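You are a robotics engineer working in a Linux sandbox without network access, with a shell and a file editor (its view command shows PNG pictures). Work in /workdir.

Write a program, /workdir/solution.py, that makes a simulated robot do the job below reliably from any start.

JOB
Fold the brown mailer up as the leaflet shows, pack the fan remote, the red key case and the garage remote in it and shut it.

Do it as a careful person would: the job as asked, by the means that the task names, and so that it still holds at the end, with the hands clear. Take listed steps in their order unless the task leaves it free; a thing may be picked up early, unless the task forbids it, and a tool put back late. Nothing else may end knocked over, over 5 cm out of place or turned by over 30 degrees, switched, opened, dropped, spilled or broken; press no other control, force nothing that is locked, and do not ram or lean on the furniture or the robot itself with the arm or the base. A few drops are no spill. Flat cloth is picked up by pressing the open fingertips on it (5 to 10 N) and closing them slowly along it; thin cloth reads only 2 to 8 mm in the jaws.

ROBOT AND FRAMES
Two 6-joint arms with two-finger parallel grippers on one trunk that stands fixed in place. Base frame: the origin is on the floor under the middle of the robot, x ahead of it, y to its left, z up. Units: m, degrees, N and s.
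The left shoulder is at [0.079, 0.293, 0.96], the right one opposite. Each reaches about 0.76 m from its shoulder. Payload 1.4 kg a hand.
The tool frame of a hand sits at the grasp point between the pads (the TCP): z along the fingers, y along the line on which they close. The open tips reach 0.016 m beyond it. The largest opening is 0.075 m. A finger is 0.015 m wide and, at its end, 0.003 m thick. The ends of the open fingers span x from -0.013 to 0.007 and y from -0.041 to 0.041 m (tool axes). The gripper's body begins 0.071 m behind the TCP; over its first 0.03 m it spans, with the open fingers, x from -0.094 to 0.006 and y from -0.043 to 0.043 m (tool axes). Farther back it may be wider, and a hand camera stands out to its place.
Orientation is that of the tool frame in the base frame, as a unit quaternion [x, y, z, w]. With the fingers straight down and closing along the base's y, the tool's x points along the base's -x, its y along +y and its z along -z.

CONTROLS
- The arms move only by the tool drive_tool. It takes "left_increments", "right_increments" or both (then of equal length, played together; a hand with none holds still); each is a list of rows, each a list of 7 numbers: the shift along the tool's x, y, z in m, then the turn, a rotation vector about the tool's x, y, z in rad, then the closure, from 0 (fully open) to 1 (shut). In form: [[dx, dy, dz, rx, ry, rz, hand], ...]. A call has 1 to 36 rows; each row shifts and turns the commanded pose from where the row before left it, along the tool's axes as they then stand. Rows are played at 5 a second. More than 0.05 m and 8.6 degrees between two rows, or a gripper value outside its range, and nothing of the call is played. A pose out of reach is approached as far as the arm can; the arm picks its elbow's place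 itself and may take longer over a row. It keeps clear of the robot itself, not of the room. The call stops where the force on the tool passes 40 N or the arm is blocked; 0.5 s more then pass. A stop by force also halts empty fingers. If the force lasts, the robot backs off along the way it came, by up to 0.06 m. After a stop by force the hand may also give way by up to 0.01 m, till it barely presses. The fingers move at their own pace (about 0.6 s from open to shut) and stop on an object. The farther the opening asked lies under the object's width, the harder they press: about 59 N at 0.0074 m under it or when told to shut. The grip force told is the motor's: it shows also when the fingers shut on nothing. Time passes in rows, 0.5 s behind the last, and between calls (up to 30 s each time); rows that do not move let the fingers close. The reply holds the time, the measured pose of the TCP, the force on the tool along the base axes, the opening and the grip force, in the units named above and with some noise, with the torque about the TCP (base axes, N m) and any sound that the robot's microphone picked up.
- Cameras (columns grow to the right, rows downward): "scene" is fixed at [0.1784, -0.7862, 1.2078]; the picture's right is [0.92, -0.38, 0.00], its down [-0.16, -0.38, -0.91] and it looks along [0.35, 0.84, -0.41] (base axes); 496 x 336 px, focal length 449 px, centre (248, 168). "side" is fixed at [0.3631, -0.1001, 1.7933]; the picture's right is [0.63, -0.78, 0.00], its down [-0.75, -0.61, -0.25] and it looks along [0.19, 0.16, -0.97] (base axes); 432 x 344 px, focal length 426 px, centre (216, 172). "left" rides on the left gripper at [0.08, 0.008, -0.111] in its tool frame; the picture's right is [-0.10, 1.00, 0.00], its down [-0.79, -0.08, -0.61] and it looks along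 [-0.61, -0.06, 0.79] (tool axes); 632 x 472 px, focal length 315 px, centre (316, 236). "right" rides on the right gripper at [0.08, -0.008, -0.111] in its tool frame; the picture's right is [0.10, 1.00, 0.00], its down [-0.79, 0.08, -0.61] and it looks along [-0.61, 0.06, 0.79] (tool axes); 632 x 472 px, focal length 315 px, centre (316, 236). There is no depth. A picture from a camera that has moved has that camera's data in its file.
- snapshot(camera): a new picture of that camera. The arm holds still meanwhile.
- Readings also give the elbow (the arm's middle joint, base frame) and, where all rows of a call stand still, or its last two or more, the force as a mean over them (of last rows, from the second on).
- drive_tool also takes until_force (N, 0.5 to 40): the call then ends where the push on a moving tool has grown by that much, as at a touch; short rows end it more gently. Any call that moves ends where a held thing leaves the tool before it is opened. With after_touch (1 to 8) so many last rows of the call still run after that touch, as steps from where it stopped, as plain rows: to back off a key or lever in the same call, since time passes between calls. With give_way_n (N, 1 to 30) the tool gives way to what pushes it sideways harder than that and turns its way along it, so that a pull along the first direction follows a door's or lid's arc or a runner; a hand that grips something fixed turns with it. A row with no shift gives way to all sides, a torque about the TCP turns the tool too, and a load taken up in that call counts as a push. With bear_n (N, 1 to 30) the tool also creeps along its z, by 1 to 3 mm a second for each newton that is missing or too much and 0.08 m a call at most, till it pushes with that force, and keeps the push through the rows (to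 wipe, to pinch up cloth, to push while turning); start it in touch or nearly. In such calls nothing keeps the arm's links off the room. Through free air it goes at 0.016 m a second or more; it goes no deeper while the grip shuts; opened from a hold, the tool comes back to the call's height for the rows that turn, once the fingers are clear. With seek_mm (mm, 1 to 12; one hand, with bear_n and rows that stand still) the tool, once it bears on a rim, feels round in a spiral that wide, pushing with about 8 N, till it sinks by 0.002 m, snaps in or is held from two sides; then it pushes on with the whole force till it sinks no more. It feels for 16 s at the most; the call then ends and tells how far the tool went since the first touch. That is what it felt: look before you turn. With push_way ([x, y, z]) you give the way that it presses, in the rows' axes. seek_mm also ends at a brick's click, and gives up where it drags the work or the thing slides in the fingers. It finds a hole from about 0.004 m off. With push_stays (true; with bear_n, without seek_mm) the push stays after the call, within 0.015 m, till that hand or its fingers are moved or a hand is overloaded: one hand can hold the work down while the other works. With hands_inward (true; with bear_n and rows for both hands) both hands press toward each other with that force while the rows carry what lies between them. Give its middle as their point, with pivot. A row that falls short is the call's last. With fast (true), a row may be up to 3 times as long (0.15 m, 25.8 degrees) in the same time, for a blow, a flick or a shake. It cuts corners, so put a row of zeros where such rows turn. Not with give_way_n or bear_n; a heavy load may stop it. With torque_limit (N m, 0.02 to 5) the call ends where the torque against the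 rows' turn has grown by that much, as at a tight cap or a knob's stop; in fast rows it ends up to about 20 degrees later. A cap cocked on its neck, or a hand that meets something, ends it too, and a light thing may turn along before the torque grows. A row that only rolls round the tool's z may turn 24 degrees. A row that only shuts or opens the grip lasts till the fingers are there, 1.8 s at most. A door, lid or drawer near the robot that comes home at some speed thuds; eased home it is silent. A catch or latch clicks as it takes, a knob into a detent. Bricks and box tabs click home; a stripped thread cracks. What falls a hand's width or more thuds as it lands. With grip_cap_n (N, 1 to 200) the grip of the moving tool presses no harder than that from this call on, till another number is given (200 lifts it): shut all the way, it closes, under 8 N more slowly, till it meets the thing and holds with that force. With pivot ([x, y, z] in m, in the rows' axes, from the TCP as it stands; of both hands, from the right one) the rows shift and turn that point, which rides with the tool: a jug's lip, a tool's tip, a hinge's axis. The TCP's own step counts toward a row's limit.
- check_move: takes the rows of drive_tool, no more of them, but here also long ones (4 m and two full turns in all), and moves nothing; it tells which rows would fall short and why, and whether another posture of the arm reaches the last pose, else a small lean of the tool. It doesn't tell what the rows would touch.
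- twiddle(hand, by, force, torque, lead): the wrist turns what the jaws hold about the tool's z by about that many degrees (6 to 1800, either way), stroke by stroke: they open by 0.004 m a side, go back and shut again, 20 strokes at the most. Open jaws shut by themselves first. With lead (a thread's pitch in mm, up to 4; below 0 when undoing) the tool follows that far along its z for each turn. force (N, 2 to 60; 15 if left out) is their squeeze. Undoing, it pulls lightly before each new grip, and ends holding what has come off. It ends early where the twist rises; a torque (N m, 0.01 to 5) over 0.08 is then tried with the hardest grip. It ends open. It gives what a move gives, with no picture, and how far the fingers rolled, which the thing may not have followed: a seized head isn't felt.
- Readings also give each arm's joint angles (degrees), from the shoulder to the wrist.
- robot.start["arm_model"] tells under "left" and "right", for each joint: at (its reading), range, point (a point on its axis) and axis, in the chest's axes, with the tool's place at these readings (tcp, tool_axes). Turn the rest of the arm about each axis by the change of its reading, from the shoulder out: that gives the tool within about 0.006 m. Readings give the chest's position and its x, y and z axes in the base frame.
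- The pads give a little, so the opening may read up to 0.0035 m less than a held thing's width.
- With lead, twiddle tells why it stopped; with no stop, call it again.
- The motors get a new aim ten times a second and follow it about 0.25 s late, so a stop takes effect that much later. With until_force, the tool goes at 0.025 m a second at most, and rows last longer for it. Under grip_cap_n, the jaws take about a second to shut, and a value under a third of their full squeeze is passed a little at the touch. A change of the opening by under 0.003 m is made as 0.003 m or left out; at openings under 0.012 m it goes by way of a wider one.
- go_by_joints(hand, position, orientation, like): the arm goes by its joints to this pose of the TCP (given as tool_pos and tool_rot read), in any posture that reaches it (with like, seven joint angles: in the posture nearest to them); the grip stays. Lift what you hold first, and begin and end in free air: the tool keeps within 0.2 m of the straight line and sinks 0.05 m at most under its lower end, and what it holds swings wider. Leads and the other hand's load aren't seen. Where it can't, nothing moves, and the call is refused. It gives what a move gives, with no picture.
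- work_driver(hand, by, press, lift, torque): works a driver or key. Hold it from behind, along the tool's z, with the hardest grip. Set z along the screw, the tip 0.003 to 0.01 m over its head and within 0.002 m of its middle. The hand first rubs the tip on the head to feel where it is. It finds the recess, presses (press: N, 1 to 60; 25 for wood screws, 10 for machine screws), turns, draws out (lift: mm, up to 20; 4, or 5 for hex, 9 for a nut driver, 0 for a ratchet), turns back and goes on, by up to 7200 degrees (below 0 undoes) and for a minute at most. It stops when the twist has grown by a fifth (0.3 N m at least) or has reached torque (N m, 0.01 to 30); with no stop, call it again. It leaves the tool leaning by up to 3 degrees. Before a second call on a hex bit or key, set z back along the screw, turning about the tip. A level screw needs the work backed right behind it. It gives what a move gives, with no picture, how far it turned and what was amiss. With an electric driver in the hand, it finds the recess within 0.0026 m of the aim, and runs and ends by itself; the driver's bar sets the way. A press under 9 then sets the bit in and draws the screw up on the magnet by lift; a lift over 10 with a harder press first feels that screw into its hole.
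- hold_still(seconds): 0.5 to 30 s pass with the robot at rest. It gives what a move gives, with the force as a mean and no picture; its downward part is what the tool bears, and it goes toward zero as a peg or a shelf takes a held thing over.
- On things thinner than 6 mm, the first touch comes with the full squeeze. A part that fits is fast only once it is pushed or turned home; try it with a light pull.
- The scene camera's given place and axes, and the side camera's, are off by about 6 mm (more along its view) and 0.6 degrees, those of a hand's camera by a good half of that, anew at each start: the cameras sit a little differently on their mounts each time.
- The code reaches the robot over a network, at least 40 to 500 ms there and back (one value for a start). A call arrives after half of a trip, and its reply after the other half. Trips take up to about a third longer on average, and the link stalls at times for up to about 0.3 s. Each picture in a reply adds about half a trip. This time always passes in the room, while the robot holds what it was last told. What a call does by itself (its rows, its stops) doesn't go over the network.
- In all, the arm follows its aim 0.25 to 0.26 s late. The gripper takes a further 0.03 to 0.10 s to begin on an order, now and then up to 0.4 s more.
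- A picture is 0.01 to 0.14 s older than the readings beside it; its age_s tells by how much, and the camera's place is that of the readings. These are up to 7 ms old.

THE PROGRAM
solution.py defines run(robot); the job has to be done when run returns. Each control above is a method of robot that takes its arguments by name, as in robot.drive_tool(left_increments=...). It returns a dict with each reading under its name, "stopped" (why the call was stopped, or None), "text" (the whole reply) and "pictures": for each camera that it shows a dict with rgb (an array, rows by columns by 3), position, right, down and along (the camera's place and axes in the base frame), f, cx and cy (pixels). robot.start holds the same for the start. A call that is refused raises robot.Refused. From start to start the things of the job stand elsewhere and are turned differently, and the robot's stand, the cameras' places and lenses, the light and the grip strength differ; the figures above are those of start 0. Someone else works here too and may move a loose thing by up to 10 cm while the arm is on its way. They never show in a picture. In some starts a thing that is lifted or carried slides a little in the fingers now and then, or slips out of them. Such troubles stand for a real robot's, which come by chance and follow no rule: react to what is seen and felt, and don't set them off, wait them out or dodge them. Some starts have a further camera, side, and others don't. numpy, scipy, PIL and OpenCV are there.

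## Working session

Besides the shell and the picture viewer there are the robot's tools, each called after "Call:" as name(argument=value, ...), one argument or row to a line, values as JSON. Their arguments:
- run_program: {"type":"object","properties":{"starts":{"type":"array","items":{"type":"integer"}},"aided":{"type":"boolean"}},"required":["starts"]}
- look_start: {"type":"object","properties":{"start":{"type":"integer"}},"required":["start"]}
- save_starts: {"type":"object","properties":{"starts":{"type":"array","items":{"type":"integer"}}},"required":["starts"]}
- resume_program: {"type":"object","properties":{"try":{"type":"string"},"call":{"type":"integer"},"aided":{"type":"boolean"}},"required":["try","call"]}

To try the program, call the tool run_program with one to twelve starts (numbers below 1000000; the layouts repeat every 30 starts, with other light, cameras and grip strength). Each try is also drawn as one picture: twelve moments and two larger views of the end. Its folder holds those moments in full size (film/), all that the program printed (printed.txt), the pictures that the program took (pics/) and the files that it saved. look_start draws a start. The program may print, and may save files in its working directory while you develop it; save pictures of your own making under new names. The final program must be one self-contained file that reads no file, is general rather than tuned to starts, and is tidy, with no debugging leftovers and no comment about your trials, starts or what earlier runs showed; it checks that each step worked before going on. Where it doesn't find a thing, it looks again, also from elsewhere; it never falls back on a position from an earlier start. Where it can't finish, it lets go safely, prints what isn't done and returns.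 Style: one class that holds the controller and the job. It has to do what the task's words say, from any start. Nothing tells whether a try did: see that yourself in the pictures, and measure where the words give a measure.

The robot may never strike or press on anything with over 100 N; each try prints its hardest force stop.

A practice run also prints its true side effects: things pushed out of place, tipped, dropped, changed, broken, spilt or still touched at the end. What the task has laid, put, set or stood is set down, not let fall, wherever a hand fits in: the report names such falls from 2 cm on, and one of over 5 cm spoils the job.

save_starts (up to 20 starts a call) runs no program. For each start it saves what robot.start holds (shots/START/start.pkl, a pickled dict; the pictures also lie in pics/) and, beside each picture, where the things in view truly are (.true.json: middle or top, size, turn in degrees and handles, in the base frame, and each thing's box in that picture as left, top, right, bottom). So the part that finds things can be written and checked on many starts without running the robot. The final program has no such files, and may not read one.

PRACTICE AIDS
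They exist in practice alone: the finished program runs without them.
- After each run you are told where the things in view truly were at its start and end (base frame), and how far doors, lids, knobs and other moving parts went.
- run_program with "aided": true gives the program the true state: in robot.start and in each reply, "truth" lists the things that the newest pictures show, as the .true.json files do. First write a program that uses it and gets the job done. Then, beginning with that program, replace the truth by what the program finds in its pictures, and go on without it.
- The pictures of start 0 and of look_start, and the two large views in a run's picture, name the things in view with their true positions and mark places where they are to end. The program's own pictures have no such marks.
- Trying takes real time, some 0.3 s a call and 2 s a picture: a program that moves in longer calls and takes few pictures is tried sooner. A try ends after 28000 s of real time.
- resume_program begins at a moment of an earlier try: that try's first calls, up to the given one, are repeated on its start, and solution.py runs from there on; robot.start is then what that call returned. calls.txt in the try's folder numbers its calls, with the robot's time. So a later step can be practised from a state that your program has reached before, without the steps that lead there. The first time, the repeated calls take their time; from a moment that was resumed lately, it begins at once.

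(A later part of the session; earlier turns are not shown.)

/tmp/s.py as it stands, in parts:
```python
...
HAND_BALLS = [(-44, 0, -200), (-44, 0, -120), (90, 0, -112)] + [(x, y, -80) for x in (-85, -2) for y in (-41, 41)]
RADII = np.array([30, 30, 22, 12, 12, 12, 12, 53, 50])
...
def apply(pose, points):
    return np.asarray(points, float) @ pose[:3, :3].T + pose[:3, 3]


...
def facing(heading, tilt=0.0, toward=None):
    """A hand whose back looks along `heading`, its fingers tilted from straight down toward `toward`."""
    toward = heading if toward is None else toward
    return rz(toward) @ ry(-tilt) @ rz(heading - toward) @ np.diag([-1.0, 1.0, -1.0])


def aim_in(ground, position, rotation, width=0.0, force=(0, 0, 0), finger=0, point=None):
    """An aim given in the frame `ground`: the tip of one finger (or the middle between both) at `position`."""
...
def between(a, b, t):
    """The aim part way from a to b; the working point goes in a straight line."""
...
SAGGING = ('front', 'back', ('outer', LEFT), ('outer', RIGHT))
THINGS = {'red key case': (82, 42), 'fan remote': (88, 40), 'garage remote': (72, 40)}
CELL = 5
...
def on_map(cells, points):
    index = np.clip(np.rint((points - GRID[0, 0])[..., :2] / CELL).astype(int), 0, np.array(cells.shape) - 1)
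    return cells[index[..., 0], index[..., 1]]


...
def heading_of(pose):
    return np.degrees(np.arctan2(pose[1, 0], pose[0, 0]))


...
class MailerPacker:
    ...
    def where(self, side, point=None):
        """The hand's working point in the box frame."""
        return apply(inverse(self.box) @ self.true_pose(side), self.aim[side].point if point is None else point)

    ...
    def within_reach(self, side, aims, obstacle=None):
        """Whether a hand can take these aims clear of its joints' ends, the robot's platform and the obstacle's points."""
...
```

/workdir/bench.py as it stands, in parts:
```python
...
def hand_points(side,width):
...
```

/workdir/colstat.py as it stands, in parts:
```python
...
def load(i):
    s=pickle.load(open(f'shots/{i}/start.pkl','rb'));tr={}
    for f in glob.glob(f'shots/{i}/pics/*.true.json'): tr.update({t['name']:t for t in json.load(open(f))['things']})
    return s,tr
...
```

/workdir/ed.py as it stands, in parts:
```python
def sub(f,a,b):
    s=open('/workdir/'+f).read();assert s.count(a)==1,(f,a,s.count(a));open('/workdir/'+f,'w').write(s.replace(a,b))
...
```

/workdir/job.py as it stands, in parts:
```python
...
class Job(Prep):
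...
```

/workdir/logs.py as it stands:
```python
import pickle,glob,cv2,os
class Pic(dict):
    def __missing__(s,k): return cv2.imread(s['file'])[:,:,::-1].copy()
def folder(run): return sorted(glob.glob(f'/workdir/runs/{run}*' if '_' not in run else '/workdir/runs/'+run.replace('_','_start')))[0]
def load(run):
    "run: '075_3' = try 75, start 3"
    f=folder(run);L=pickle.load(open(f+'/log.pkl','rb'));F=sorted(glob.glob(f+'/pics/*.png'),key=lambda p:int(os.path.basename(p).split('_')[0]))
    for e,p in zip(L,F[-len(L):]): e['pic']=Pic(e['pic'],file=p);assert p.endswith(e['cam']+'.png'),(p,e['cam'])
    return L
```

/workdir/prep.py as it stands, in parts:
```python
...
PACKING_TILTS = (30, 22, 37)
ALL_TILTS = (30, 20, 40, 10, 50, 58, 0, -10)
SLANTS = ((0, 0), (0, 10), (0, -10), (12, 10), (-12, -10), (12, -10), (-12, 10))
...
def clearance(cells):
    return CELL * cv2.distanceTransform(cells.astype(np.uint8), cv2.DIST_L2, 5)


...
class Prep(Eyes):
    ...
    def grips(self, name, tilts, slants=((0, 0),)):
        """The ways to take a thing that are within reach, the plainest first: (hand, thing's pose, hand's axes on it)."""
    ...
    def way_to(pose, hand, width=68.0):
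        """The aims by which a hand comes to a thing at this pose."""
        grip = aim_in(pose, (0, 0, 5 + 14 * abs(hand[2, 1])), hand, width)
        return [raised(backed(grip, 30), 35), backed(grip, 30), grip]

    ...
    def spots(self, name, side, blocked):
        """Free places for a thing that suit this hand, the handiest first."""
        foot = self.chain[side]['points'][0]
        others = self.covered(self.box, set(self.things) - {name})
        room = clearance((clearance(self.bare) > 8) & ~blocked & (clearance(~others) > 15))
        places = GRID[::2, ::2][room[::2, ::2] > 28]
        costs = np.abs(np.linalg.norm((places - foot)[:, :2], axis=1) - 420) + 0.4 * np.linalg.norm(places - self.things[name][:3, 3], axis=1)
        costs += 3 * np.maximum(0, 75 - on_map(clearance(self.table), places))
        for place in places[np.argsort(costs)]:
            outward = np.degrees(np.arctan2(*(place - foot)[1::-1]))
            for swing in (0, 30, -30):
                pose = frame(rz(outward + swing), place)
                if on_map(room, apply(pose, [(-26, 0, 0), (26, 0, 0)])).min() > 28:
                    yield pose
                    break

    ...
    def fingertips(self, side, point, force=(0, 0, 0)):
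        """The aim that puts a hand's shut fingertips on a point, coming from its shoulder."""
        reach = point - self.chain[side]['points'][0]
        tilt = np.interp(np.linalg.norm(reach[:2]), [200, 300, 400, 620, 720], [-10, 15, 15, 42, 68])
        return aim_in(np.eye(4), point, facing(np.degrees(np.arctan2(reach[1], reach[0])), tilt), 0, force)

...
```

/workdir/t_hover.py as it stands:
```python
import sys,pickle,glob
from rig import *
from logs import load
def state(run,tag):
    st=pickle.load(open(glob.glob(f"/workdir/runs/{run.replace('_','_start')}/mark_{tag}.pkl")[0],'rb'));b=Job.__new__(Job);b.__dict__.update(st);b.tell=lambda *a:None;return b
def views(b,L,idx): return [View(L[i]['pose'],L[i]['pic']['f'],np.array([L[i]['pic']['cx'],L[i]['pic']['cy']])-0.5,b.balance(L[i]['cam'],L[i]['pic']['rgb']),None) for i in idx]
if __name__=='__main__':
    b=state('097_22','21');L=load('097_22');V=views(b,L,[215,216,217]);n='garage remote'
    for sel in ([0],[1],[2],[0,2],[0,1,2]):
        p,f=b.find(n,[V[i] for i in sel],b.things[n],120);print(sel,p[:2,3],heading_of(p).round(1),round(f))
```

View /workdir/v/a.png

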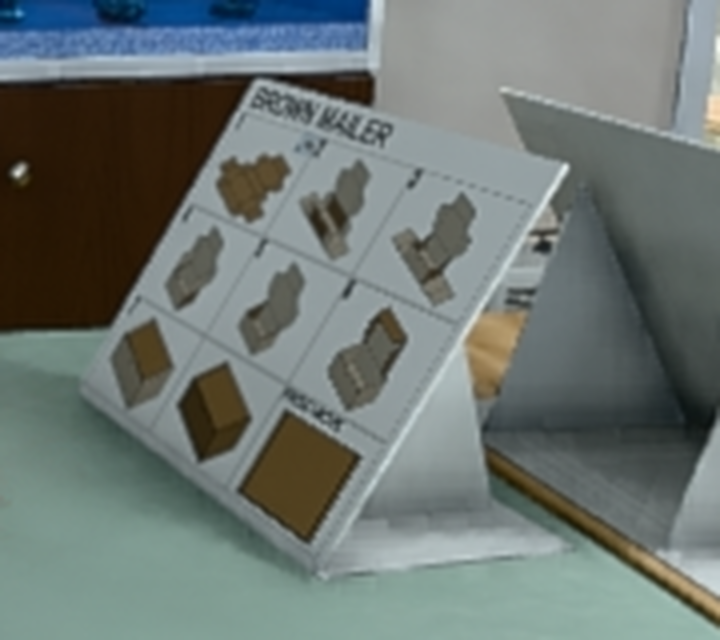

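```bash
cd /workdir && sed -n 29,36p bench.py | cut -c1-220; python - <<'EOF'
from t_hover import *
from bench import hand_points
b=state('101_29','26')
P,N=hand_points(1,68)
for t in (30,40,45,50,58):
    a=b.way_to(np.eye(4),facing(0,t))[2];z=apply(a.pose,P)[:,2];z=np.where([k[0]=='f' for k in N],99,z);print(t,round(z.min()),N[z.argmin()],'ball',(apply(a.pose,HAND_BALLS)[:,2]-RADII[:7]).min().round(),'lens',apply(a.pose,(80,8,-111))[2].round())
for tag in('02','26','28'):
    b=state('101_29',tag);g=list(islice(b.grips('fan remote',ALL_TILTS,SLANTS),6));print(tag,[(s,round(heading_of(p)),round(np.degrees(np.arccos(-h[2,2])))) for s,p,h in g])
EOF
```

```text
    for z in np.linspace(-100,-200,6):
        for a in np.arange(0,6.28,0.7): P.append([-44+29*np.cos(a),29*np.sin(a),z]);N.append('motor')
    for x in np.linspace(6,80,8): P.append([x,8*side,-115]);N.append('boom')
    for d in np.r_[np.eye(3),-np.eye(3)]: P.append(np.array([88,8*side,-114])+12*d);N.append('cam')
    return np.array(P),N
def panel_gap(P,angles):
    "distance of points (box frame) to each panel"
    out={}
30 64 cam ball 50.0 lens 76.0
40 40 cam ball 25.0 lens 52.0
45 28 cam ball 12.0 lens 40.0
50 14 cam ball -2.0 lens 27.0
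58 -9 cam ball -23.0 lens 7.0
02 [(1, 51, 41), (1, 51, 51), (1, 51, 59), (1, 51, 41)]
26 [(1, 52, 59)]
28 [(1, 34, 50), (1, 34, 58), (1, 34, 51), (1, 34, 59), (1, 34, 41), (1, 34, 51)]
```

```bash
cd /workdir && cat > t_r.py <<'EOF'
from rig import *
from bench import hand_points
st=pickle.load(open('shots/0/start.pkl','rb'))
class R: start=st
d=Job(R);P,N=hand_points(1,0)
for roll,t in((0,40),(0,47),(0,52),(30,58),(-30,58),(45,62),(-45,62),(60,64),(90,62)):
    for rad in range(600,760,5):
        a=aim_in(np.eye(4),d.chain[1]['points'][0]*[1,1,0]+(rad,0,756),facing(roll,t,0),0)
        if not d.within_reach(1,[a]): break
    z=apply(a.pose,P)[:,2]-740;f=np.array([k[0]=='f' for k in N]);print(roll,t,rad-5,z[f].min().round(),z[~f].min().round(),np.array(N)[~f][z[~f].argmin()])
EOF
python t_r.py
```

```text
0 40 660 24.0 51.0 cam
0 47 685 23.0 33.0 cam
0 52 705 22.0 19.0 cam
30 58 725 18.0 10.0 cam
-30 58 725 18.0 17.0 cam
45 62 735 16.0 11.0 cam
-45 62 735 16.0 21.0 cam
60 64 745 15.0 19.0 cam
90 62 750 16.0 19.0 plate
```

```bash
cd /workdir
python - <<'EOF'
from ed import *
sub('prep.py',"(30, 20, 40, 10, 50, 58, 0, -10)","(30, 20, 40, 10, 48, 0, -10)")
sub('prep.py',"[200, 300, 400, 620, 720], [-10, 15, 15, 42, 68]","[200, 300, 400, 620, 700], [-10, 15, 15, 42, 52]")
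between('prep.py',"        costs = np.abs(np.linalg.norm((places - foot)","        for place in places[np.argsort","""        reach, way = (np.linalg.norm((places - point)[:, :2], axis=1) for point in (foot, self.things[name][:3, 3]))
        near_edge = np.maximum(0, 75 - on_map(clearance(self.table), places))
        outlying = np.maximum(0, np.abs(places[:, 1]) - 330)
        costs = np.abs(reach - 420) + 0.4 * way + 3 * near_edge + 1.5 * outlying
""")
sub('see.py',"{'red key case': (82, 42), 'fan remote': (88, 40),","{'fan remote': (88, 40), 'red key case': (82, 42),")
EOF
python build.py /tmp/s.py; awk 'length>120{print FILENAME":"FNR": "length}' core.py see.py prep.py job.py | wc -l; awk 'length>130{print FILENAME":"FNR": "$0}' core.py see.py prep.py job.py | sed 's/   */ /g'; python - <<'EOF'
import ast,re
s=open('/tmp/s.py').read();t=ast.parse(s)
for f in ast.walk(t):
    if isinstance(f,ast.FunctionDef):
        st={n.id for n in ast.walk(f) if isinstance(n,ast.Name) and isinstance(n.ctx,ast.Store)}|{a.arg for a in f.args.args}
        ld={n.id for n in ast.walk(f) if isinstance(n,ast.Name) and isinstance(n.ctx,ast.Load)}
        if st-ld-{'_'}: print('unused',f.name,st-ld-{'_'})
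        if len(re.findall(r'\b'+f.name+r'\b',s))<2: print('uncalled',f.name)
for n in t.body:
    if isinstance(n,ast.Assign):
        for x in ast.walk(n.targets[0]):
            if isinstance(x,ast.Name) and len(re.findall(r'\b'+x.id+r'\b',s))<2: print('const',x.id)
EOF
```

```text
1654 lines, longest 145
55
core.py:393: orientation=reading[hand + '_tool_rot'], like=reading[hand + '_joint angles'])
core.py:405: self.lead[side] = np.clip(np.where(np.abs(error) > np.radians(0.1), lead, self.lead[side]), -3 * FRICTION, 3 * FRICTION)
see.py:277: box = search(BLANK, views, images, panel_poses(box, angles), box[:3, 3], 3 * reach, (-step / 2, 0, step / 2), reach)[0] @ box
see.py:281: BLANK, views, images, panel_poses(box, {**angles, name: angle}), reach) - ((angle - prior[name]) / sigma) ** 2)
see.py:300: moved = search(BLANK, views, images, panel_poses(self.box, {**self.angles, **guess}), self.box[:3, 3], *sweep)[0] @ self.box
prep.py:46: self.travel({side: aim_in(WORKPLACE, (x, side * y, z), rz(side * heading) @ rx(side * lean) @ facing(0, tilt), OPEN, point=TIP)
prep.py:251: spots = [spot for spot in islice(self.spots(name, side, blocked), 0, 240, 6) if self.within_reach(side, self.way_to(spot, hand))]
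prep.py:306: aim_in(WORKPLACE, (-60, side * 230, 170), facing(-45 * side, 10), OPEN)] for side in SIDES}, grip_cap_n=200)
prep.py:350: and room[footprint(self.things[name], [oblong(-length / 2, length / 2, -width / 2, width / 2)])].min(initial=99) < 9]
job.py:235: self.move({LEFT: [ear(back + t * (upright - 2 - back), bend + t * (askew - bend), 0, 2 * t) for t in shares]}, step=6, swing=4)
job.py:237: self.move({RIGHT: [wall(88)] + [moved(wall(88, 30), (0, -out, up)) for out, up in ((0, 0), (0, 0), (22, 20), (60, 48), (110, 100))]})
job.py:249: self.move({LEFT: [raised(self.aim[LEFT], 0)] + [opened] * 4 + [raised(backed(opened, 20), 15), raised(backed(opened, 40), 70)]}, step=12)
job.py:254: pose, total = folded(dict(zip([(name, side) for name in ROLL], (outer, top, inner))))['inner', side], outer + top + inner
job.py:276: """Squeeze a rolled wall upright, hold it so without clamping it and press its tabs into their slots with the jaws' root."""
job.py:281: clicks, away = self.clicks, [astride(76, OPEN), backed(astride(102, OPEN, lean=10), 40), backed(astride(142, OPEN, lean=25), 60)]
job.py:354: grip = next((grip for grip in self.grips(name, PACKING_TILTS) if grip[0] * apply(inverse(self.box), grip[1][:3, 3])[1] > 0), None)
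job.py:409: self.move({RIGHT: [aim(70), aim(54), aim(54, 30), aim(54, 30), backed(aim(54, 30), 60), raised(backed(aim(54, 30), 70), 30)]}, swing=5)
job.py:502: self.move({RIGHT: [press(angle, push + 1) for angle in (80, 85, 90)] + [press(90, min(20, 12 + 4 * self.attempt))] * 3}, step=5)
job.py:518: astray = distance > (8 if flat else 28) or abs(turned) > (2.5 if flat else 7) or abs(self.box[0, 3] - self.site[0, 3]) > 17
uncalled run
uncalled __init__
unused goal_for {'miss'}
uncalled raise_back
uncalled lift_front
uncalled raise_front
```

```bash
cd /workdir && ls && wc -l core.py see.py prep.py job.py solution.py && cat build.py && cat ed.py
```

```text
__pycache__
bench.py
build.py
chk.py
col.py
colstat.py
colstat2.py
core.py
crop.py
design.py
dev.py
dev2.py
dev_whole.py
e1.py
ed.py
ends.py
fit0.py
fit1.py
fit2.py
fit3.py
fitcol.py
job.py
job_old1.py
job_v2.py
kin.py
latchstat.py
log.pkl
logs.py
mont.py
old
packstat.py
pics
pinchstat.py
plot.py
pm.py
prep.py
prim.py
reach.py
rig.py
runs
s1.py
see.py
shots
sm.sh
solution.py
start0
steps.py
t1.py
t_cmd.py
t_dry1.py
t_dry2.py
t_edge.py
t_find.py
t_gap.py
t_hover.py
t_hover2.py
t_inbox.py
t_item.py
t_lay.py
t_look.py
t_map.py
t_map2.py
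t_maps.py
t_one.py
t_pad.py
t_park.py
t_pick.py
t_r.py
t_range.py
t_range2.py
t_size.py
t_sv.py
t_track.py
top.py
tr.sh
v
zoom.py
   415 core.py
   319 see.py
   367 prep.py
   589 job.py
  1651 solution.py
  3341 total
"merge core+see+prep+job into one self-contained file: build.py [out]"
import re,sys,ast
def parts(f):
    s=open('/workdir/'+f).read();s=re.sub(r'^from (core|see|prep) import \*\n+','',s,flags=re.M)
    i=s.index('\nclass ');j=s.index('\n',i+1);return s[:i].strip('\n'),s[j+1:].rstrip('\n')
heads,bodies=zip(*map(parts,('core.py','see.py','prep.py','job.py')))
init=[];rest=[]
for b in bodies:
    m=re.match(r'    def __init__\(self, robot\):\n((?:        .*\n)+)\n',b)
    if m: init+=[l for l in m.group(1).split('\n') if l and 'super()' not in l];b=b[m.end():]
    rest.append(b)
body='\n\n'.join(rest)+'\n'
body=re.sub(r'    def note_\w+\(.*\n        pass\n\n','',body)
body=re.sub(r'^ +self\.(tell|peek|note_\w+)\(.*\n','',body,flags=re.M)
out='\n\n\n'.join(heads)+'\n\n\nclass MailerPacker:\n    """Leads both arms by sight and touch through the steps of the leaflet."""\n\n    def __init__(self, robot):\n'+'\n'.join(init)+'\n\n'+body+'\n\ndef run(robot):\n    MailerPacker(robot).perform()\n'
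ast.parse(out);assert not re.search(r'\.(tell|peek|hands)\(',out)
open(sys.argv[1] if len(sys.argv)>1 else '/workdir/solution.py','w').write(out);print(len(out.split('\n')),'lines, longest',max(map(len,out.split('\n'))))
def sub(f,a,b):
    s=open('/workdir/'+f).read();assert s.count(a)==1,(f,a,s.count(a));open('/workdir/'+f,'w').write(s.replace(a,b))
def between(f,a,b,new):
    s=open('/workdir/'+f).read();i=s.index(a);j=s.index(b,i) if b else len(s);open('/workdir/'+f,'w').write(s[:i]+new+s[j:])
```

```bash
cd /workdir && cat -n core.py
```

```text
     1	"""Fold a roll-end mailer, pack three things in it and shut it.
     2	
     3	Lengths are in millimetres and angles in degrees unless a name says otherwise.
     4	The box frame has its origin under the middle of the mailer's floor, x toward
     5	the lid, y to the left and z up. A side is +1 (left) or -1 (right); it names
     6	both a hand and a half of the mailer.
     7	"""
     8	import re
     9	from collections import Counter, namedtuple
    10	from contextlib import suppress
    11	from itertools import islice
    12	
    13	import cv2
    14	import numpy as np
    15	from scipy.optimize import least_squares
    16	from scipy.spatial.transform import Rotation
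    17	
    18	LEFT, RIGHT = 1, -1
    19	SIDES = (LEFT, RIGHT)
    20	HAND = {LEFT: 'left', RIGHT: 'right'}
    21	TABLE = 740.0
    22	CARD = 3.0
    23	OPEN = 75.0
    24	UP = np.array([0.0, 0.0, 1.0])
    25	TIP = np.array([-3.0, 0.0, 16.0])
    26	TIP_HALF = 5.5
    27	JOINTS = [0, 1, 3, 4, 5, 6]
    28	STRAIGHTEST_ELBOW = 26.0
    29	FRICTION = np.radians([0.3, 0.7, 0.6, 0.35, 0.38, 0.38])
    30	STIFFNESS = np.array([80e3, 80e3, 80e3, 10e3, 10e3, 10e3])
    31	
    32	# Balls that hold a hand's body and camera (tool axes), their radii and the wrist's; the robot's platform (middle, half size).
    33	HAND_BALLS = [(-44, 0, -200), (-44, 0, -120), (90, 0, -112)] + [(x, y, -80) for x in (-85, -2) for y in (-41, 41)]
    34	RADII = np.array([30, 30, 22, 12, 12, 12, 12, 53, 50])
    35	PLATFORM = np.array([(-40, 0, 827.5), (200, 433, 27.5)])
    36	
    37	# A hand's aim: tool pose, jaw opening, the force it exerts and where (tool axes).
    38	Aim = namedtuple('Aim', 'pose width force point')
    39	
    40	
    41	def turn(axis, degrees):
    42	    x, y, z = axis
    43	    c, s = np.cos(np.radians(degrees)), np.sin(np.radians(degrees))
    44	    k = 1 - c
    45	    return np.array([[c + x * x * k, x * y * k - z * s, x * z * k + y * s],
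    46	                     [y * x * k + z * s, c + y * y * k, y * z * k - x * s],
    47	                     [z * x * k - y * s, z * y * k + x * s, c + z * z * k]])
    48	
    49	
    50	def rx(degrees):
    51	    return turn((1, 0, 0), degrees)
    52	
    53	
    54	def ry(degrees):
    55	    return turn((0, 1, 0), degrees)
    56	
    57	
    58	def rz(degrees):
    59	    return turn((0, 0, 1), degrees)
    60	
    61	
    62	def frame(rotation=np.eye(3), position=(0, 0, 0)):
    63	    pose = np.eye(4)
    64	    pose[:3, :3], pose[:3, 3] = rotation, position
    65	    return pose
    66	
    67	
    68	def inverse(pose):
    69	    return frame(pose[:3, :3].T, -pose[:3, :3].T @ pose[:3, 3])
    70	
    71	
    72	def apply(pose, points):
    73	    return np.asarray(points, float) @ pose[:3, :3].T + pose[:3, 3]
    74	
    75	
    76	def rotvec(rotation):
    77	    return Rotation.from_matrix(rotation).as_rotvec()
    78	
    79	
    80	def spin(vector):
    81	    return Rotation.from_rotvec(vector).as_matrix()
    82	
    83	
    84	def damped(jacobian, miss):
    85	    return np.linalg.solve(jacobian.T @ jacobian + 10 * np.eye(6), jacobian.T @ miss)
    86	
    87	
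    88	def apart(a, b):
    89	    return np.linalg.norm(a[:3, 3] - b[:3, 3]), np.degrees(np.linalg.norm(rotvec(a[:3, :3].T @ b[:3, :3])))
    90	
    91	
    92	def facing(heading, tilt=0.0, toward=None):
    93	    """A hand whose back looks along `heading`, its fingers tilted from straight down toward `toward`."""
    94	    toward = heading if toward is None else toward
    95	    return rz(toward) @ ry(-tilt) @ rz(heading - toward) @ np.diag([-1.0, 1.0, -1.0])
    96	
    97	
    98	def aim_in(ground, position, rotation, width=0.0, force=(0, 0, 0), finger=0, point=None):
    99	    """An aim given in the frame `ground`: the tip of one finger (or the middle between both) at `position`."""
   100	    if point is None:
   101	        point = TIP + [TIP_HALF * np.clip(-5 * rotation[2, 0], -1, 1), finger * (width / 2 + 1.5), 0]
   102	    point = np.asarray(point, float)
   103	    return Aim(ground @ frame(rotation, np.asarray(position, float) - rotation @ point), width,
   104	               ground[:3, :3] @ np.asarray(force, float), point)
   105	
   106	
   107	def moved(aim, by):
   108	    return aim._replace(pose=frame(position=by) @ aim.pose, force=np.zeros(3))
   109	
   110	
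   111	def raised(aim, by):
   112	    return moved(aim, by * UP)
   113	
   114	
   115	def backed(aim, by):
   116	    return aim._replace(pose=aim.pose @ frame(position=(0, 0, -by)), force=np.zeros(3))
   117	
   118	
   119	def between(a, b, t):
   120	    """The aim part way from a to b; the working point goes in a straight line."""
   121	    rotation = a.pose[:3, :3] @ spin(t * rotvec(a.pose[:3, :3].T @ b.pose[:3, :3]))
   122	    point = a.point + t * (b.point - a.point)
   123	    start, end = apply(a.pose, a.point), apply(b.pose, b.point)
   124	    return Aim(frame(rotation, start + t * (end - start) - rotation @ point),
   125	               a.width + t * (b.width - a.width), a.force + t * (b.force - a.force), point)
   126	
   127	
   128	def cut_pattern():
   129	    """Each panel of the flat blank: (parent, point on its crease, crease axis, outline)."""
   130	    def whole(half):
   131	        return half + [(x, -y) for x, y in half[::-1] if y]
   132	
   133	    panels = {
   134	        'floor': (None, None, None, whole([(-59, 93.2), (59, 93.2)])),
   135	        'front': ('floor', (-59, 0), (0, 1, 0), whole([(-112.5, 0), (-115.3, 6.7), (-122, 9.5), (-122, 90), (-59, 90)])),
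   136	        'back': ('floor', (59, 0), (0, -1, 0), whole([(59, 90), (122, 90)])),
   137	        'lid': ('back', (122, 0), (0, -1, 0), whole([(122, 82), (236.5, 82)])),
   138	        'flap': ('lid', (236.5, 0), (0, -1, 0), whole([(236.5, 76.5), (273, 76.5), (283, 74), (290.5, 67), (293.3, 57)])),
   139	    }
   140	    ear = [(63, 90), (63, 143.5), (105, 143.5), (118.5, 119), (120, 90)]
   141	    tab = [(41, 223.3), (40, 227.3), (22, 227.3), (21, 223.3)]
   142	    halves = {
   143	        'front ear': ('front', 90, [(-x, y) for x, y in ear]),
   144	        'back ear': ('back', 90, ear),
   145	        'outer': ('floor', 93.2, [(-60.5, 93.2), (-60.5, 156.3), (60.5, 156.3), (60.5, 93.2)]),
   146	        'top': ('outer', 156.3, [(-56.5, 156.3), (-56, 163.2), (56, 163.2), (56.5, 156.3)]),
   147	        'inner': ('top', 163.2, [(56, 163.2), (53.5, 223.3)] + tab + [(-x, y) for x, y in tab[::-1]]
   148	                  + [(-53.5, 223.3), (-56, 163.2)]),
   149	        'wing': ('lid', 82, [(125, 82), (129.5, 95), (141, 110), (156, 124), (172.5, 135), (211, 135), (230, 82)]),
   150	    }
   151	    for side in SIDES:
   152	        for name, (parent, crease, outline) in halves.items():
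   153	            panels[name, side] = ((parent, side) if parent in halves else parent, (0, side * crease), (side, 0, 0),
   154	                                  [(x, side * y) for x, y in outline])
   155	    return panels
   156	
   157	
   158	PANELS = cut_pattern()
   159	
   160	
   161	def folded(angles):
   162	    """For each panel, the move from where it lies in the flat blank to where it is at these crease angles."""
   163	    poses = {'floor': np.eye(4)}
   164	    for name, (parent, point, axis, _) in PANELS.items():
   165	        if parent is not None:
   166	            rotation, point = turn(axis, angles.get(name, 0.0)), np.array([*point, CARD / 2])
   167	            poses[name] = poses[parent] @ frame(rotation, point - rotation @ point)
   168	    return poses
   169	
   170	
   171	class Core:
   172	    def __init__(self, robot):
   173	        self.robot, self.reading = robot, robot.start
   174	        self.chain = {side: self.read_chain(robot.start, side) for side in SIDES}
   175	        self.offset = {side: np.zeros(6) for side in SIDES}
   176	        self.mount = {side: np.eye(4) for side in SIDES}
   177	        self.box = np.eye(4)
   178	        self.angles = {name: 0.0 for name in PANELS if name != 'floor'}
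   179	        self.command = {side: self.read_pose(side) for side in SIDES}
   180	        self.joints, self.lead, self.aim = {}, {}, {}
   181	        self.clicks = 0
   182	        for side in SIDES:
   183	            self.take_over(side)
   184	
   185	    # ---- the arms -------------------------------------------------------------------------------
   186	
   187	    @staticmethod
   188	    def read_chain(start, side):
   189	        model, chest = start['arm_model'][HAND[side]], np.array(start['chest position'])
   190	        axes = np.array(model['axis'])[JOINTS]
   191	        limits = np.array(model['range'], float)[JOINTS] + (0.5, -0.5)
   192	        limits[2, 0] = STRAIGHTEST_ELBOW
   193	        return dict(at=np.radians(model['at'])[JOINTS], range=np.radians(limits),
   194	                    points=1000 * (np.array(model['point'])[JOINTS] + chest),
   195	                    axes=axes / np.linalg.norm(axes, axis=1)[:, None],
   196	                    tool=frame(Rotation.from_matrix(np.array(model['tool_axes']).T).as_matrix(),
   197	                               1000 * (np.array(model['tcp']) + chest)))
   198	
   199	    def forward(self, side, joints):
   200	        """The tool pose and the joints' points and axes of the arm as it is drawn."""
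   201	        chain, rotation, shift, points, axes = self.chain[side], np.eye(3), np.zeros(3), [], []
   202	        for point, axis, angle in zip(chain['points'], chain['axes'], np.degrees(joints - chain['at'])):
   203	            points.append(rotation @ point + shift)
   204	            axes.append(rotation @ axis)
   205	            step = turn(axis, angle)
   206	            shift, rotation = shift + rotation @ (point - step @ point), rotation @ step
   207	        return frame(rotation, shift) @ chain['tool'], np.array(points), np.array(axes)
   208	
   209	    def solve(self, side, pose, joints, low=-np.inf, high=np.inf):
   210	        """Joint angles near `joints` for a tool pose, and by how much they miss it. At a joint's end the hand leans."""
   211	        for _ in range(40):
   212	            tool, points, axes = self.forward(side, joints)
   213	            miss = np.r_[pose[:3, 3] - tool[:3, 3], 70 * rotvec(pose[:3, :3] @ tool[:3, :3].T)]
   214	            jacobian = np.r_[np.cross(axes, tool[:3, 3] - points).T, 70 * axes.T]
   215	            step = damped(jacobian, miss)
   216	            step = damped(jacobian * np.where(step > 0, joints < high, joints > low), miss)
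   217	            joints = np.clip(joints + step * 0.4 / max(0.4, np.abs(step).max()), low, high)
   218	            if np.abs(step).max() < 1e-4:
   219	                break
   220	        return joints, np.linalg.norm(miss)
   221	
   222	    def read_pose(self, side):
   223	        return frame(Rotation.from_quat(self.reading[HAND[side] + '_tool_rot']).as_matrix(),
   224	                     1000 * np.array(self.reading[HAND[side] + '_tool_pos']))
   225	
   226	    def read_joints(self, side):
   227	        rough = np.radians(self.reading[HAND[side] + '_joint angles'])[JOINTS]
   228	        return self.solve(side, self.read_pose(side), rough)[0]
   229	
   230	    def read_width(self, side):
   231	        return 1000 * self.reading[HAND[side] + '_grip_width']
   232	
   233	    def true_pose(self, side, joints=None):
   234	        """Where the tool really is when the joints read so."""
   235	        joints = self.read_joints(side) if joints is None else joints
   236	        return self.mount[side] @ self.forward(side, joints + self.offset[side])[0]
   237	
   238	    def joints_for(self, side, pose, near):
   239	        limits = self.chain[side]['range'].T + self.offset[side]
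   240	        joints, miss = self.solve(side, inverse(self.mount[side]) @ pose, near + self.offset[side], *limits)
   241	        return joints - self.offset[side], miss
   242	
   243	    def take_over(self, side):
   244	        """Go on from where the hand stands."""
   245	        self.joints[side], self.lead[side] = self.read_joints(side), np.zeros(6)
   246	        self.aim[side] = Aim(self.true_pose(side), min(OPEN, self.read_width(side)), np.zeros(3), TIP)
   247	
   248	    def at(self, *place, **details):
   249	        return aim_in(self.box, *place, **details)
   250	
   251	    def where(self, side, point=None):
   252	        """The hand's working point in the box frame."""
   253	        return apply(inverse(self.box) @ self.true_pose(side), self.aim[side].point if point is None else point)
   254	
   255	    def sample(self, paths, step, swing):
   256	        """Cut the hands' lists of aims into equally many short steps."""
   257	        steps = {side: [self.aim[side]] for side in paths}
   258	        for index in range(max(map(len, paths.values()))):
   259	            legs = {side: (steps[side][-1], path[min(index, len(path) - 1)]) for side, path in paths.items()}
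   260	            count = 1
   261	            for a, b in legs.values():
   262	                distance, angle = apart(a.pose, b.pose)
   263	                count = max(count, int(np.ceil(max(distance / step, angle / swing, np.linalg.norm(a.force - b.force) / 3))))
   264	            for side, leg in legs.items():
   265	                steps[side] += [between(*leg, (i + 1) / count) for i in range(count)]
   266	        return {side: path[1:] for side, path in steps.items()}
   267	
   268	    def rows_to(self, side, joints, width, count=1):
   269	        """The rows that bring the commanded pose to these joint angles."""
   270	        goal = self.forward(side, joints)[0]
   271	        start, rows = Aim(self.command[side], 0, 0, np.zeros(3)), []
   272	        for i in range(count):
   273	            pose = between(start, start._replace(pose=goal), (i + 1) / count).pose
   274	            change = inverse(self.command[side]) @ pose
   275	            rows.append([float(v) for v in (*change[:3, 3] / 1000, *rotvec(change[:3, :3]), np.clip(1 - width / OPEN, 0, 1))])
   276	            self.command[side] = pose
   277	        return rows
   278	
   279	    def move(self, paths, step=25.0, swing=6.5, **options):
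   280	        """Lead the hands through their aims. Letting go of something does not end the move."""
   281	        steps = self.sample({side: path if isinstance(path, list) else [path] for side, path in paths.items()}, step, swing)
   282	        for _ in range(6):
   283	            rows, owners = self.plan(steps)
   284	            played = self.drive(rows, **options)
   285	            if played == len(owners):
   286	                return
   287	            steps = {side: steps.get(side, [self.aim[side]] * (owners[-1] + 1))[owners[played]:] for side in SIDES}
   288	        raise RuntimeError('the fingers kept losing their hold')
   289	
   290	    def travel(self, paths, **options):
   291	        """Move briskly through free air."""
   292	        self.move(paths, 45.0, 8.3, **options)
   293	
   294	    def wait(self, seconds):
   295	        self.reading = self.robot.hold_still(seconds=seconds)
   296	
   297	    def grip(self, sides, force, least, most, what):
   298	        """Shut these hands where they stand, let the jaws come to rest and check how far apart they are."""
   299	        self.move({side: [self.aim[side]._replace(width=0)] * 6 for side in sides}, grip_cap_n=force)
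   300	        widths = [self.read_width(side) for side in sides]
   301	        for _ in range(5):
   302	            self.wait(0.5)
   303	            before, widths = widths, [self.read_width(side) for side in sides]
   304	            self.tell(f'grip {what} {np.array(before)} {np.array(widths)}')
   305	            if np.allclose(before, widths, atol=0.4) and least < min(widths) and max(widths) < most:
   306	                return
   307	        raise RuntimeError(f'the fingers missed {what}')
   308	
   309	    def balls(self, side, joints):
   310	        """The middles of the balls that hold a hand and its wrist, and their gap to the robot's platform."""
   311	        tool, points, _ = self.forward(side, joints)
   312	        middles = np.r_[apply(tool, HAND_BALLS), points[3:5]]
   313	        return middles, (np.linalg.norm(np.maximum(np.abs(middles - PLATFORM[0]) - PLATFORM[1], 0), axis=1) - RADII).min()
   314	
   315	    def within_reach(self, side, aims, obstacle=None):
   316	        """Whether a hand can take these aims clear of its joints' ends, the robot's platform and the obstacle's points."""
   317	        joints, limits = np.radians([-30 * side, 80, 70, -60, 0, 0]), self.chain[side]['range']
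   318	        for aim in aims:
   319	            joints, miss = self.joints_for(side, aim.pose, joints)
   320	            middles, gap = self.balls(side, joints)
   321	            if miss > 0.5 or gap < 18 or np.minimum(joints - limits[:, 0], limits[:, 1] - joints).min() < np.radians(2):
   322	                return False
   323	            middles = apply(aim.pose @ inverse(self.forward(side, joints)[0]), middles)
   324	            if obstacle is not None and (np.linalg.norm(middles[:, None] - obstacle, axis=2).min(1) - RADII).min() < 8:
   325	                return False
   326	        return True
   327	
   328	    def goal_for(self, side, aim):
   329	        """The joint angles to command for an aim, given the joints' friction and give.
   330	
   331	        Near the robot's platform the hand is stood up a little, about its working point.
   332	        """
   333	        pivot = frame(position=apply(aim.pose, aim.point))
   334	        for lean in range(30):
   335	            joints, miss = self.joints_for(side, pivot @ frame(ry(lean)) @ inverse(pivot) @ aim.pose, self.joints[side])
   336	            lead = np.clip(self.lead[side] + 6 * (joints - self.joints[side]), -FRICTION, FRICTION)
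   337	            tool, points, axes = self.forward(side, joints + self.offset[side])
   338	            torque = np.cross(axes, apply(tool, aim.point) - points) @ aim.force
   339	            goal = np.clip(joints + lead + torque / STIFFNESS, *self.chain[side]['range'].T)
   340	            if self.balls(side, goal)[1] > 13:
   341	                break
   342	        self.note_miss(side, joints, miss, lean)
   343	        self.joints[side], self.lead[side], self.aim[side] = joints, lead, aim
   344	        return goal
   345	
   346	    def plan(self, steps):
   347	        """The rows for these aims, and each row's aim."""
   348	        rows, owners = {side: [] for side in steps}, []
   349	        for index, aims in enumerate(zip(*steps.values())):
   350	            goals = {side: self.goal_for(side, aim) for side, aim in zip(steps, aims)}
   351	            self.note_step(goals)
   352	            gaps = [apart(self.command[side], self.forward(side, goal)[0]) for side, goal in goals.items()]
   353	            count = int(max(max(distance / 49, angle / 8.5) for distance, angle in gaps)) + 1
   354	            for side, goal in goals.items():
   355	                rows[side] += self.rows_to(side, goal, self.aim[side].width, count)
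   356	            owners += [index] * count
   357	        return rows, owners
   358	
   359	    def note_miss(self, side, joints, miss, lean):
   360	        pass
   361	
   362	    def note_step(self, goals):
   363	        pass
   364	
   365	    def drive(self, rows, **options):
   366	        """Play rows and tell how many of them went through."""
   367	        total = max(map(len, rows.values()))
   368	        for first in range(0, total, 36):
   369	            try:
   370	                self.reading = self.robot.drive_tool(
   371	                    **{HAND[side] + '_increments': part[first:first + 36] for side, part in rows.items()}, **options)
   372	            except self.robot.Refused as refusal:
   373	                self.relax(rows)
   374	                raise RuntimeError(f'a move was refused: {refusal}')
   375	            self.clicks += self.reading['text'].count('click')
   376	            if self.reading['stopped']:
   377	                reason, row = self.reading['stopped'], re.search(r'row (\d+)', self.reading['stopped'])
   378	                self.relax(rows)
   379	                if 'left the tool' not in reason:
   380	                    raise RuntimeError(reason)
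   381	                return min(total - 1, first + int(row.group(1)) - 1) if row else first
   382	            if any('out of reach' in key for key in self.reading):
   383	                self.relax(rows)
   384	                raise RuntimeError('a pose was out of reach')
   385	        return total
   386	
   387	    def relax(self, moving):
   388	        """After a stop: command the poses in which the hands stand, and let the moving ones go on from there."""
   389	        reading, self.command = self.reading, {side: self.read_pose(side) for side in SIDES}
   390	        for hand in HAND.values():
   391	            with suppress(self.robot.Refused):
   392	                self.reading = self.robot.go_by_joints(hand=hand, position=reading[hand + '_tool_pos'],
   393	                                                       orientation=reading[hand + '_tool_rot'], like=reading[hand + '_joint angles'])
   394	        for side in moving:
   395	            self.take_over(side)
   396	
   397	    def settle(self, side, tolerance=1.5):
   398	        """Nudge a free hand until it reads where it is meant to be."""
   399	        for _ in range(3):
   400	            if apart(self.true_pose(side), self.aim[side].pose)[0] < tolerance:
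   401	                return
   402	            error = self.joints[side] - self.read_joints(side)
   403	            lead = self.lead[side] + error
   404	            lead = np.where(np.sign(error) * lead > FRICTION, lead, FRICTION * np.sign(error))
   405	            self.lead[side] = np.clip(np.where(np.abs(error) > np.radians(0.1), lead, self.lead[side]), -3 * FRICTION, 3 * FRICTION)
   406	            goal = np.clip(self.joints[side] + self.lead[side], *self.chain[side]['range'].T)
   407	            self.drive({side: self.rows_to(side, goal, self.aim[side].width, 2)})
   408	
   409	    def lag(self, side, way):
   410	        """How far the working point stays behind its aim along `way` (box frame), and the force that this takes up."""
   411	        aim, way = self.aim[side], self.box[:3, :3] @ way
   412	        tool, points, axes = self.forward(side, self.joints[side] + self.offset[side])
   413	        levers = np.cross(axes, apply(tool, aim.point) - points) @ way
   414	        behind = (apply(aim.pose, aim.point) - apply(self.true_pose(side), aim.point)) @ way
   415	        return behind, behind / np.sum(levers ** 2 / STIFFNESS)
```

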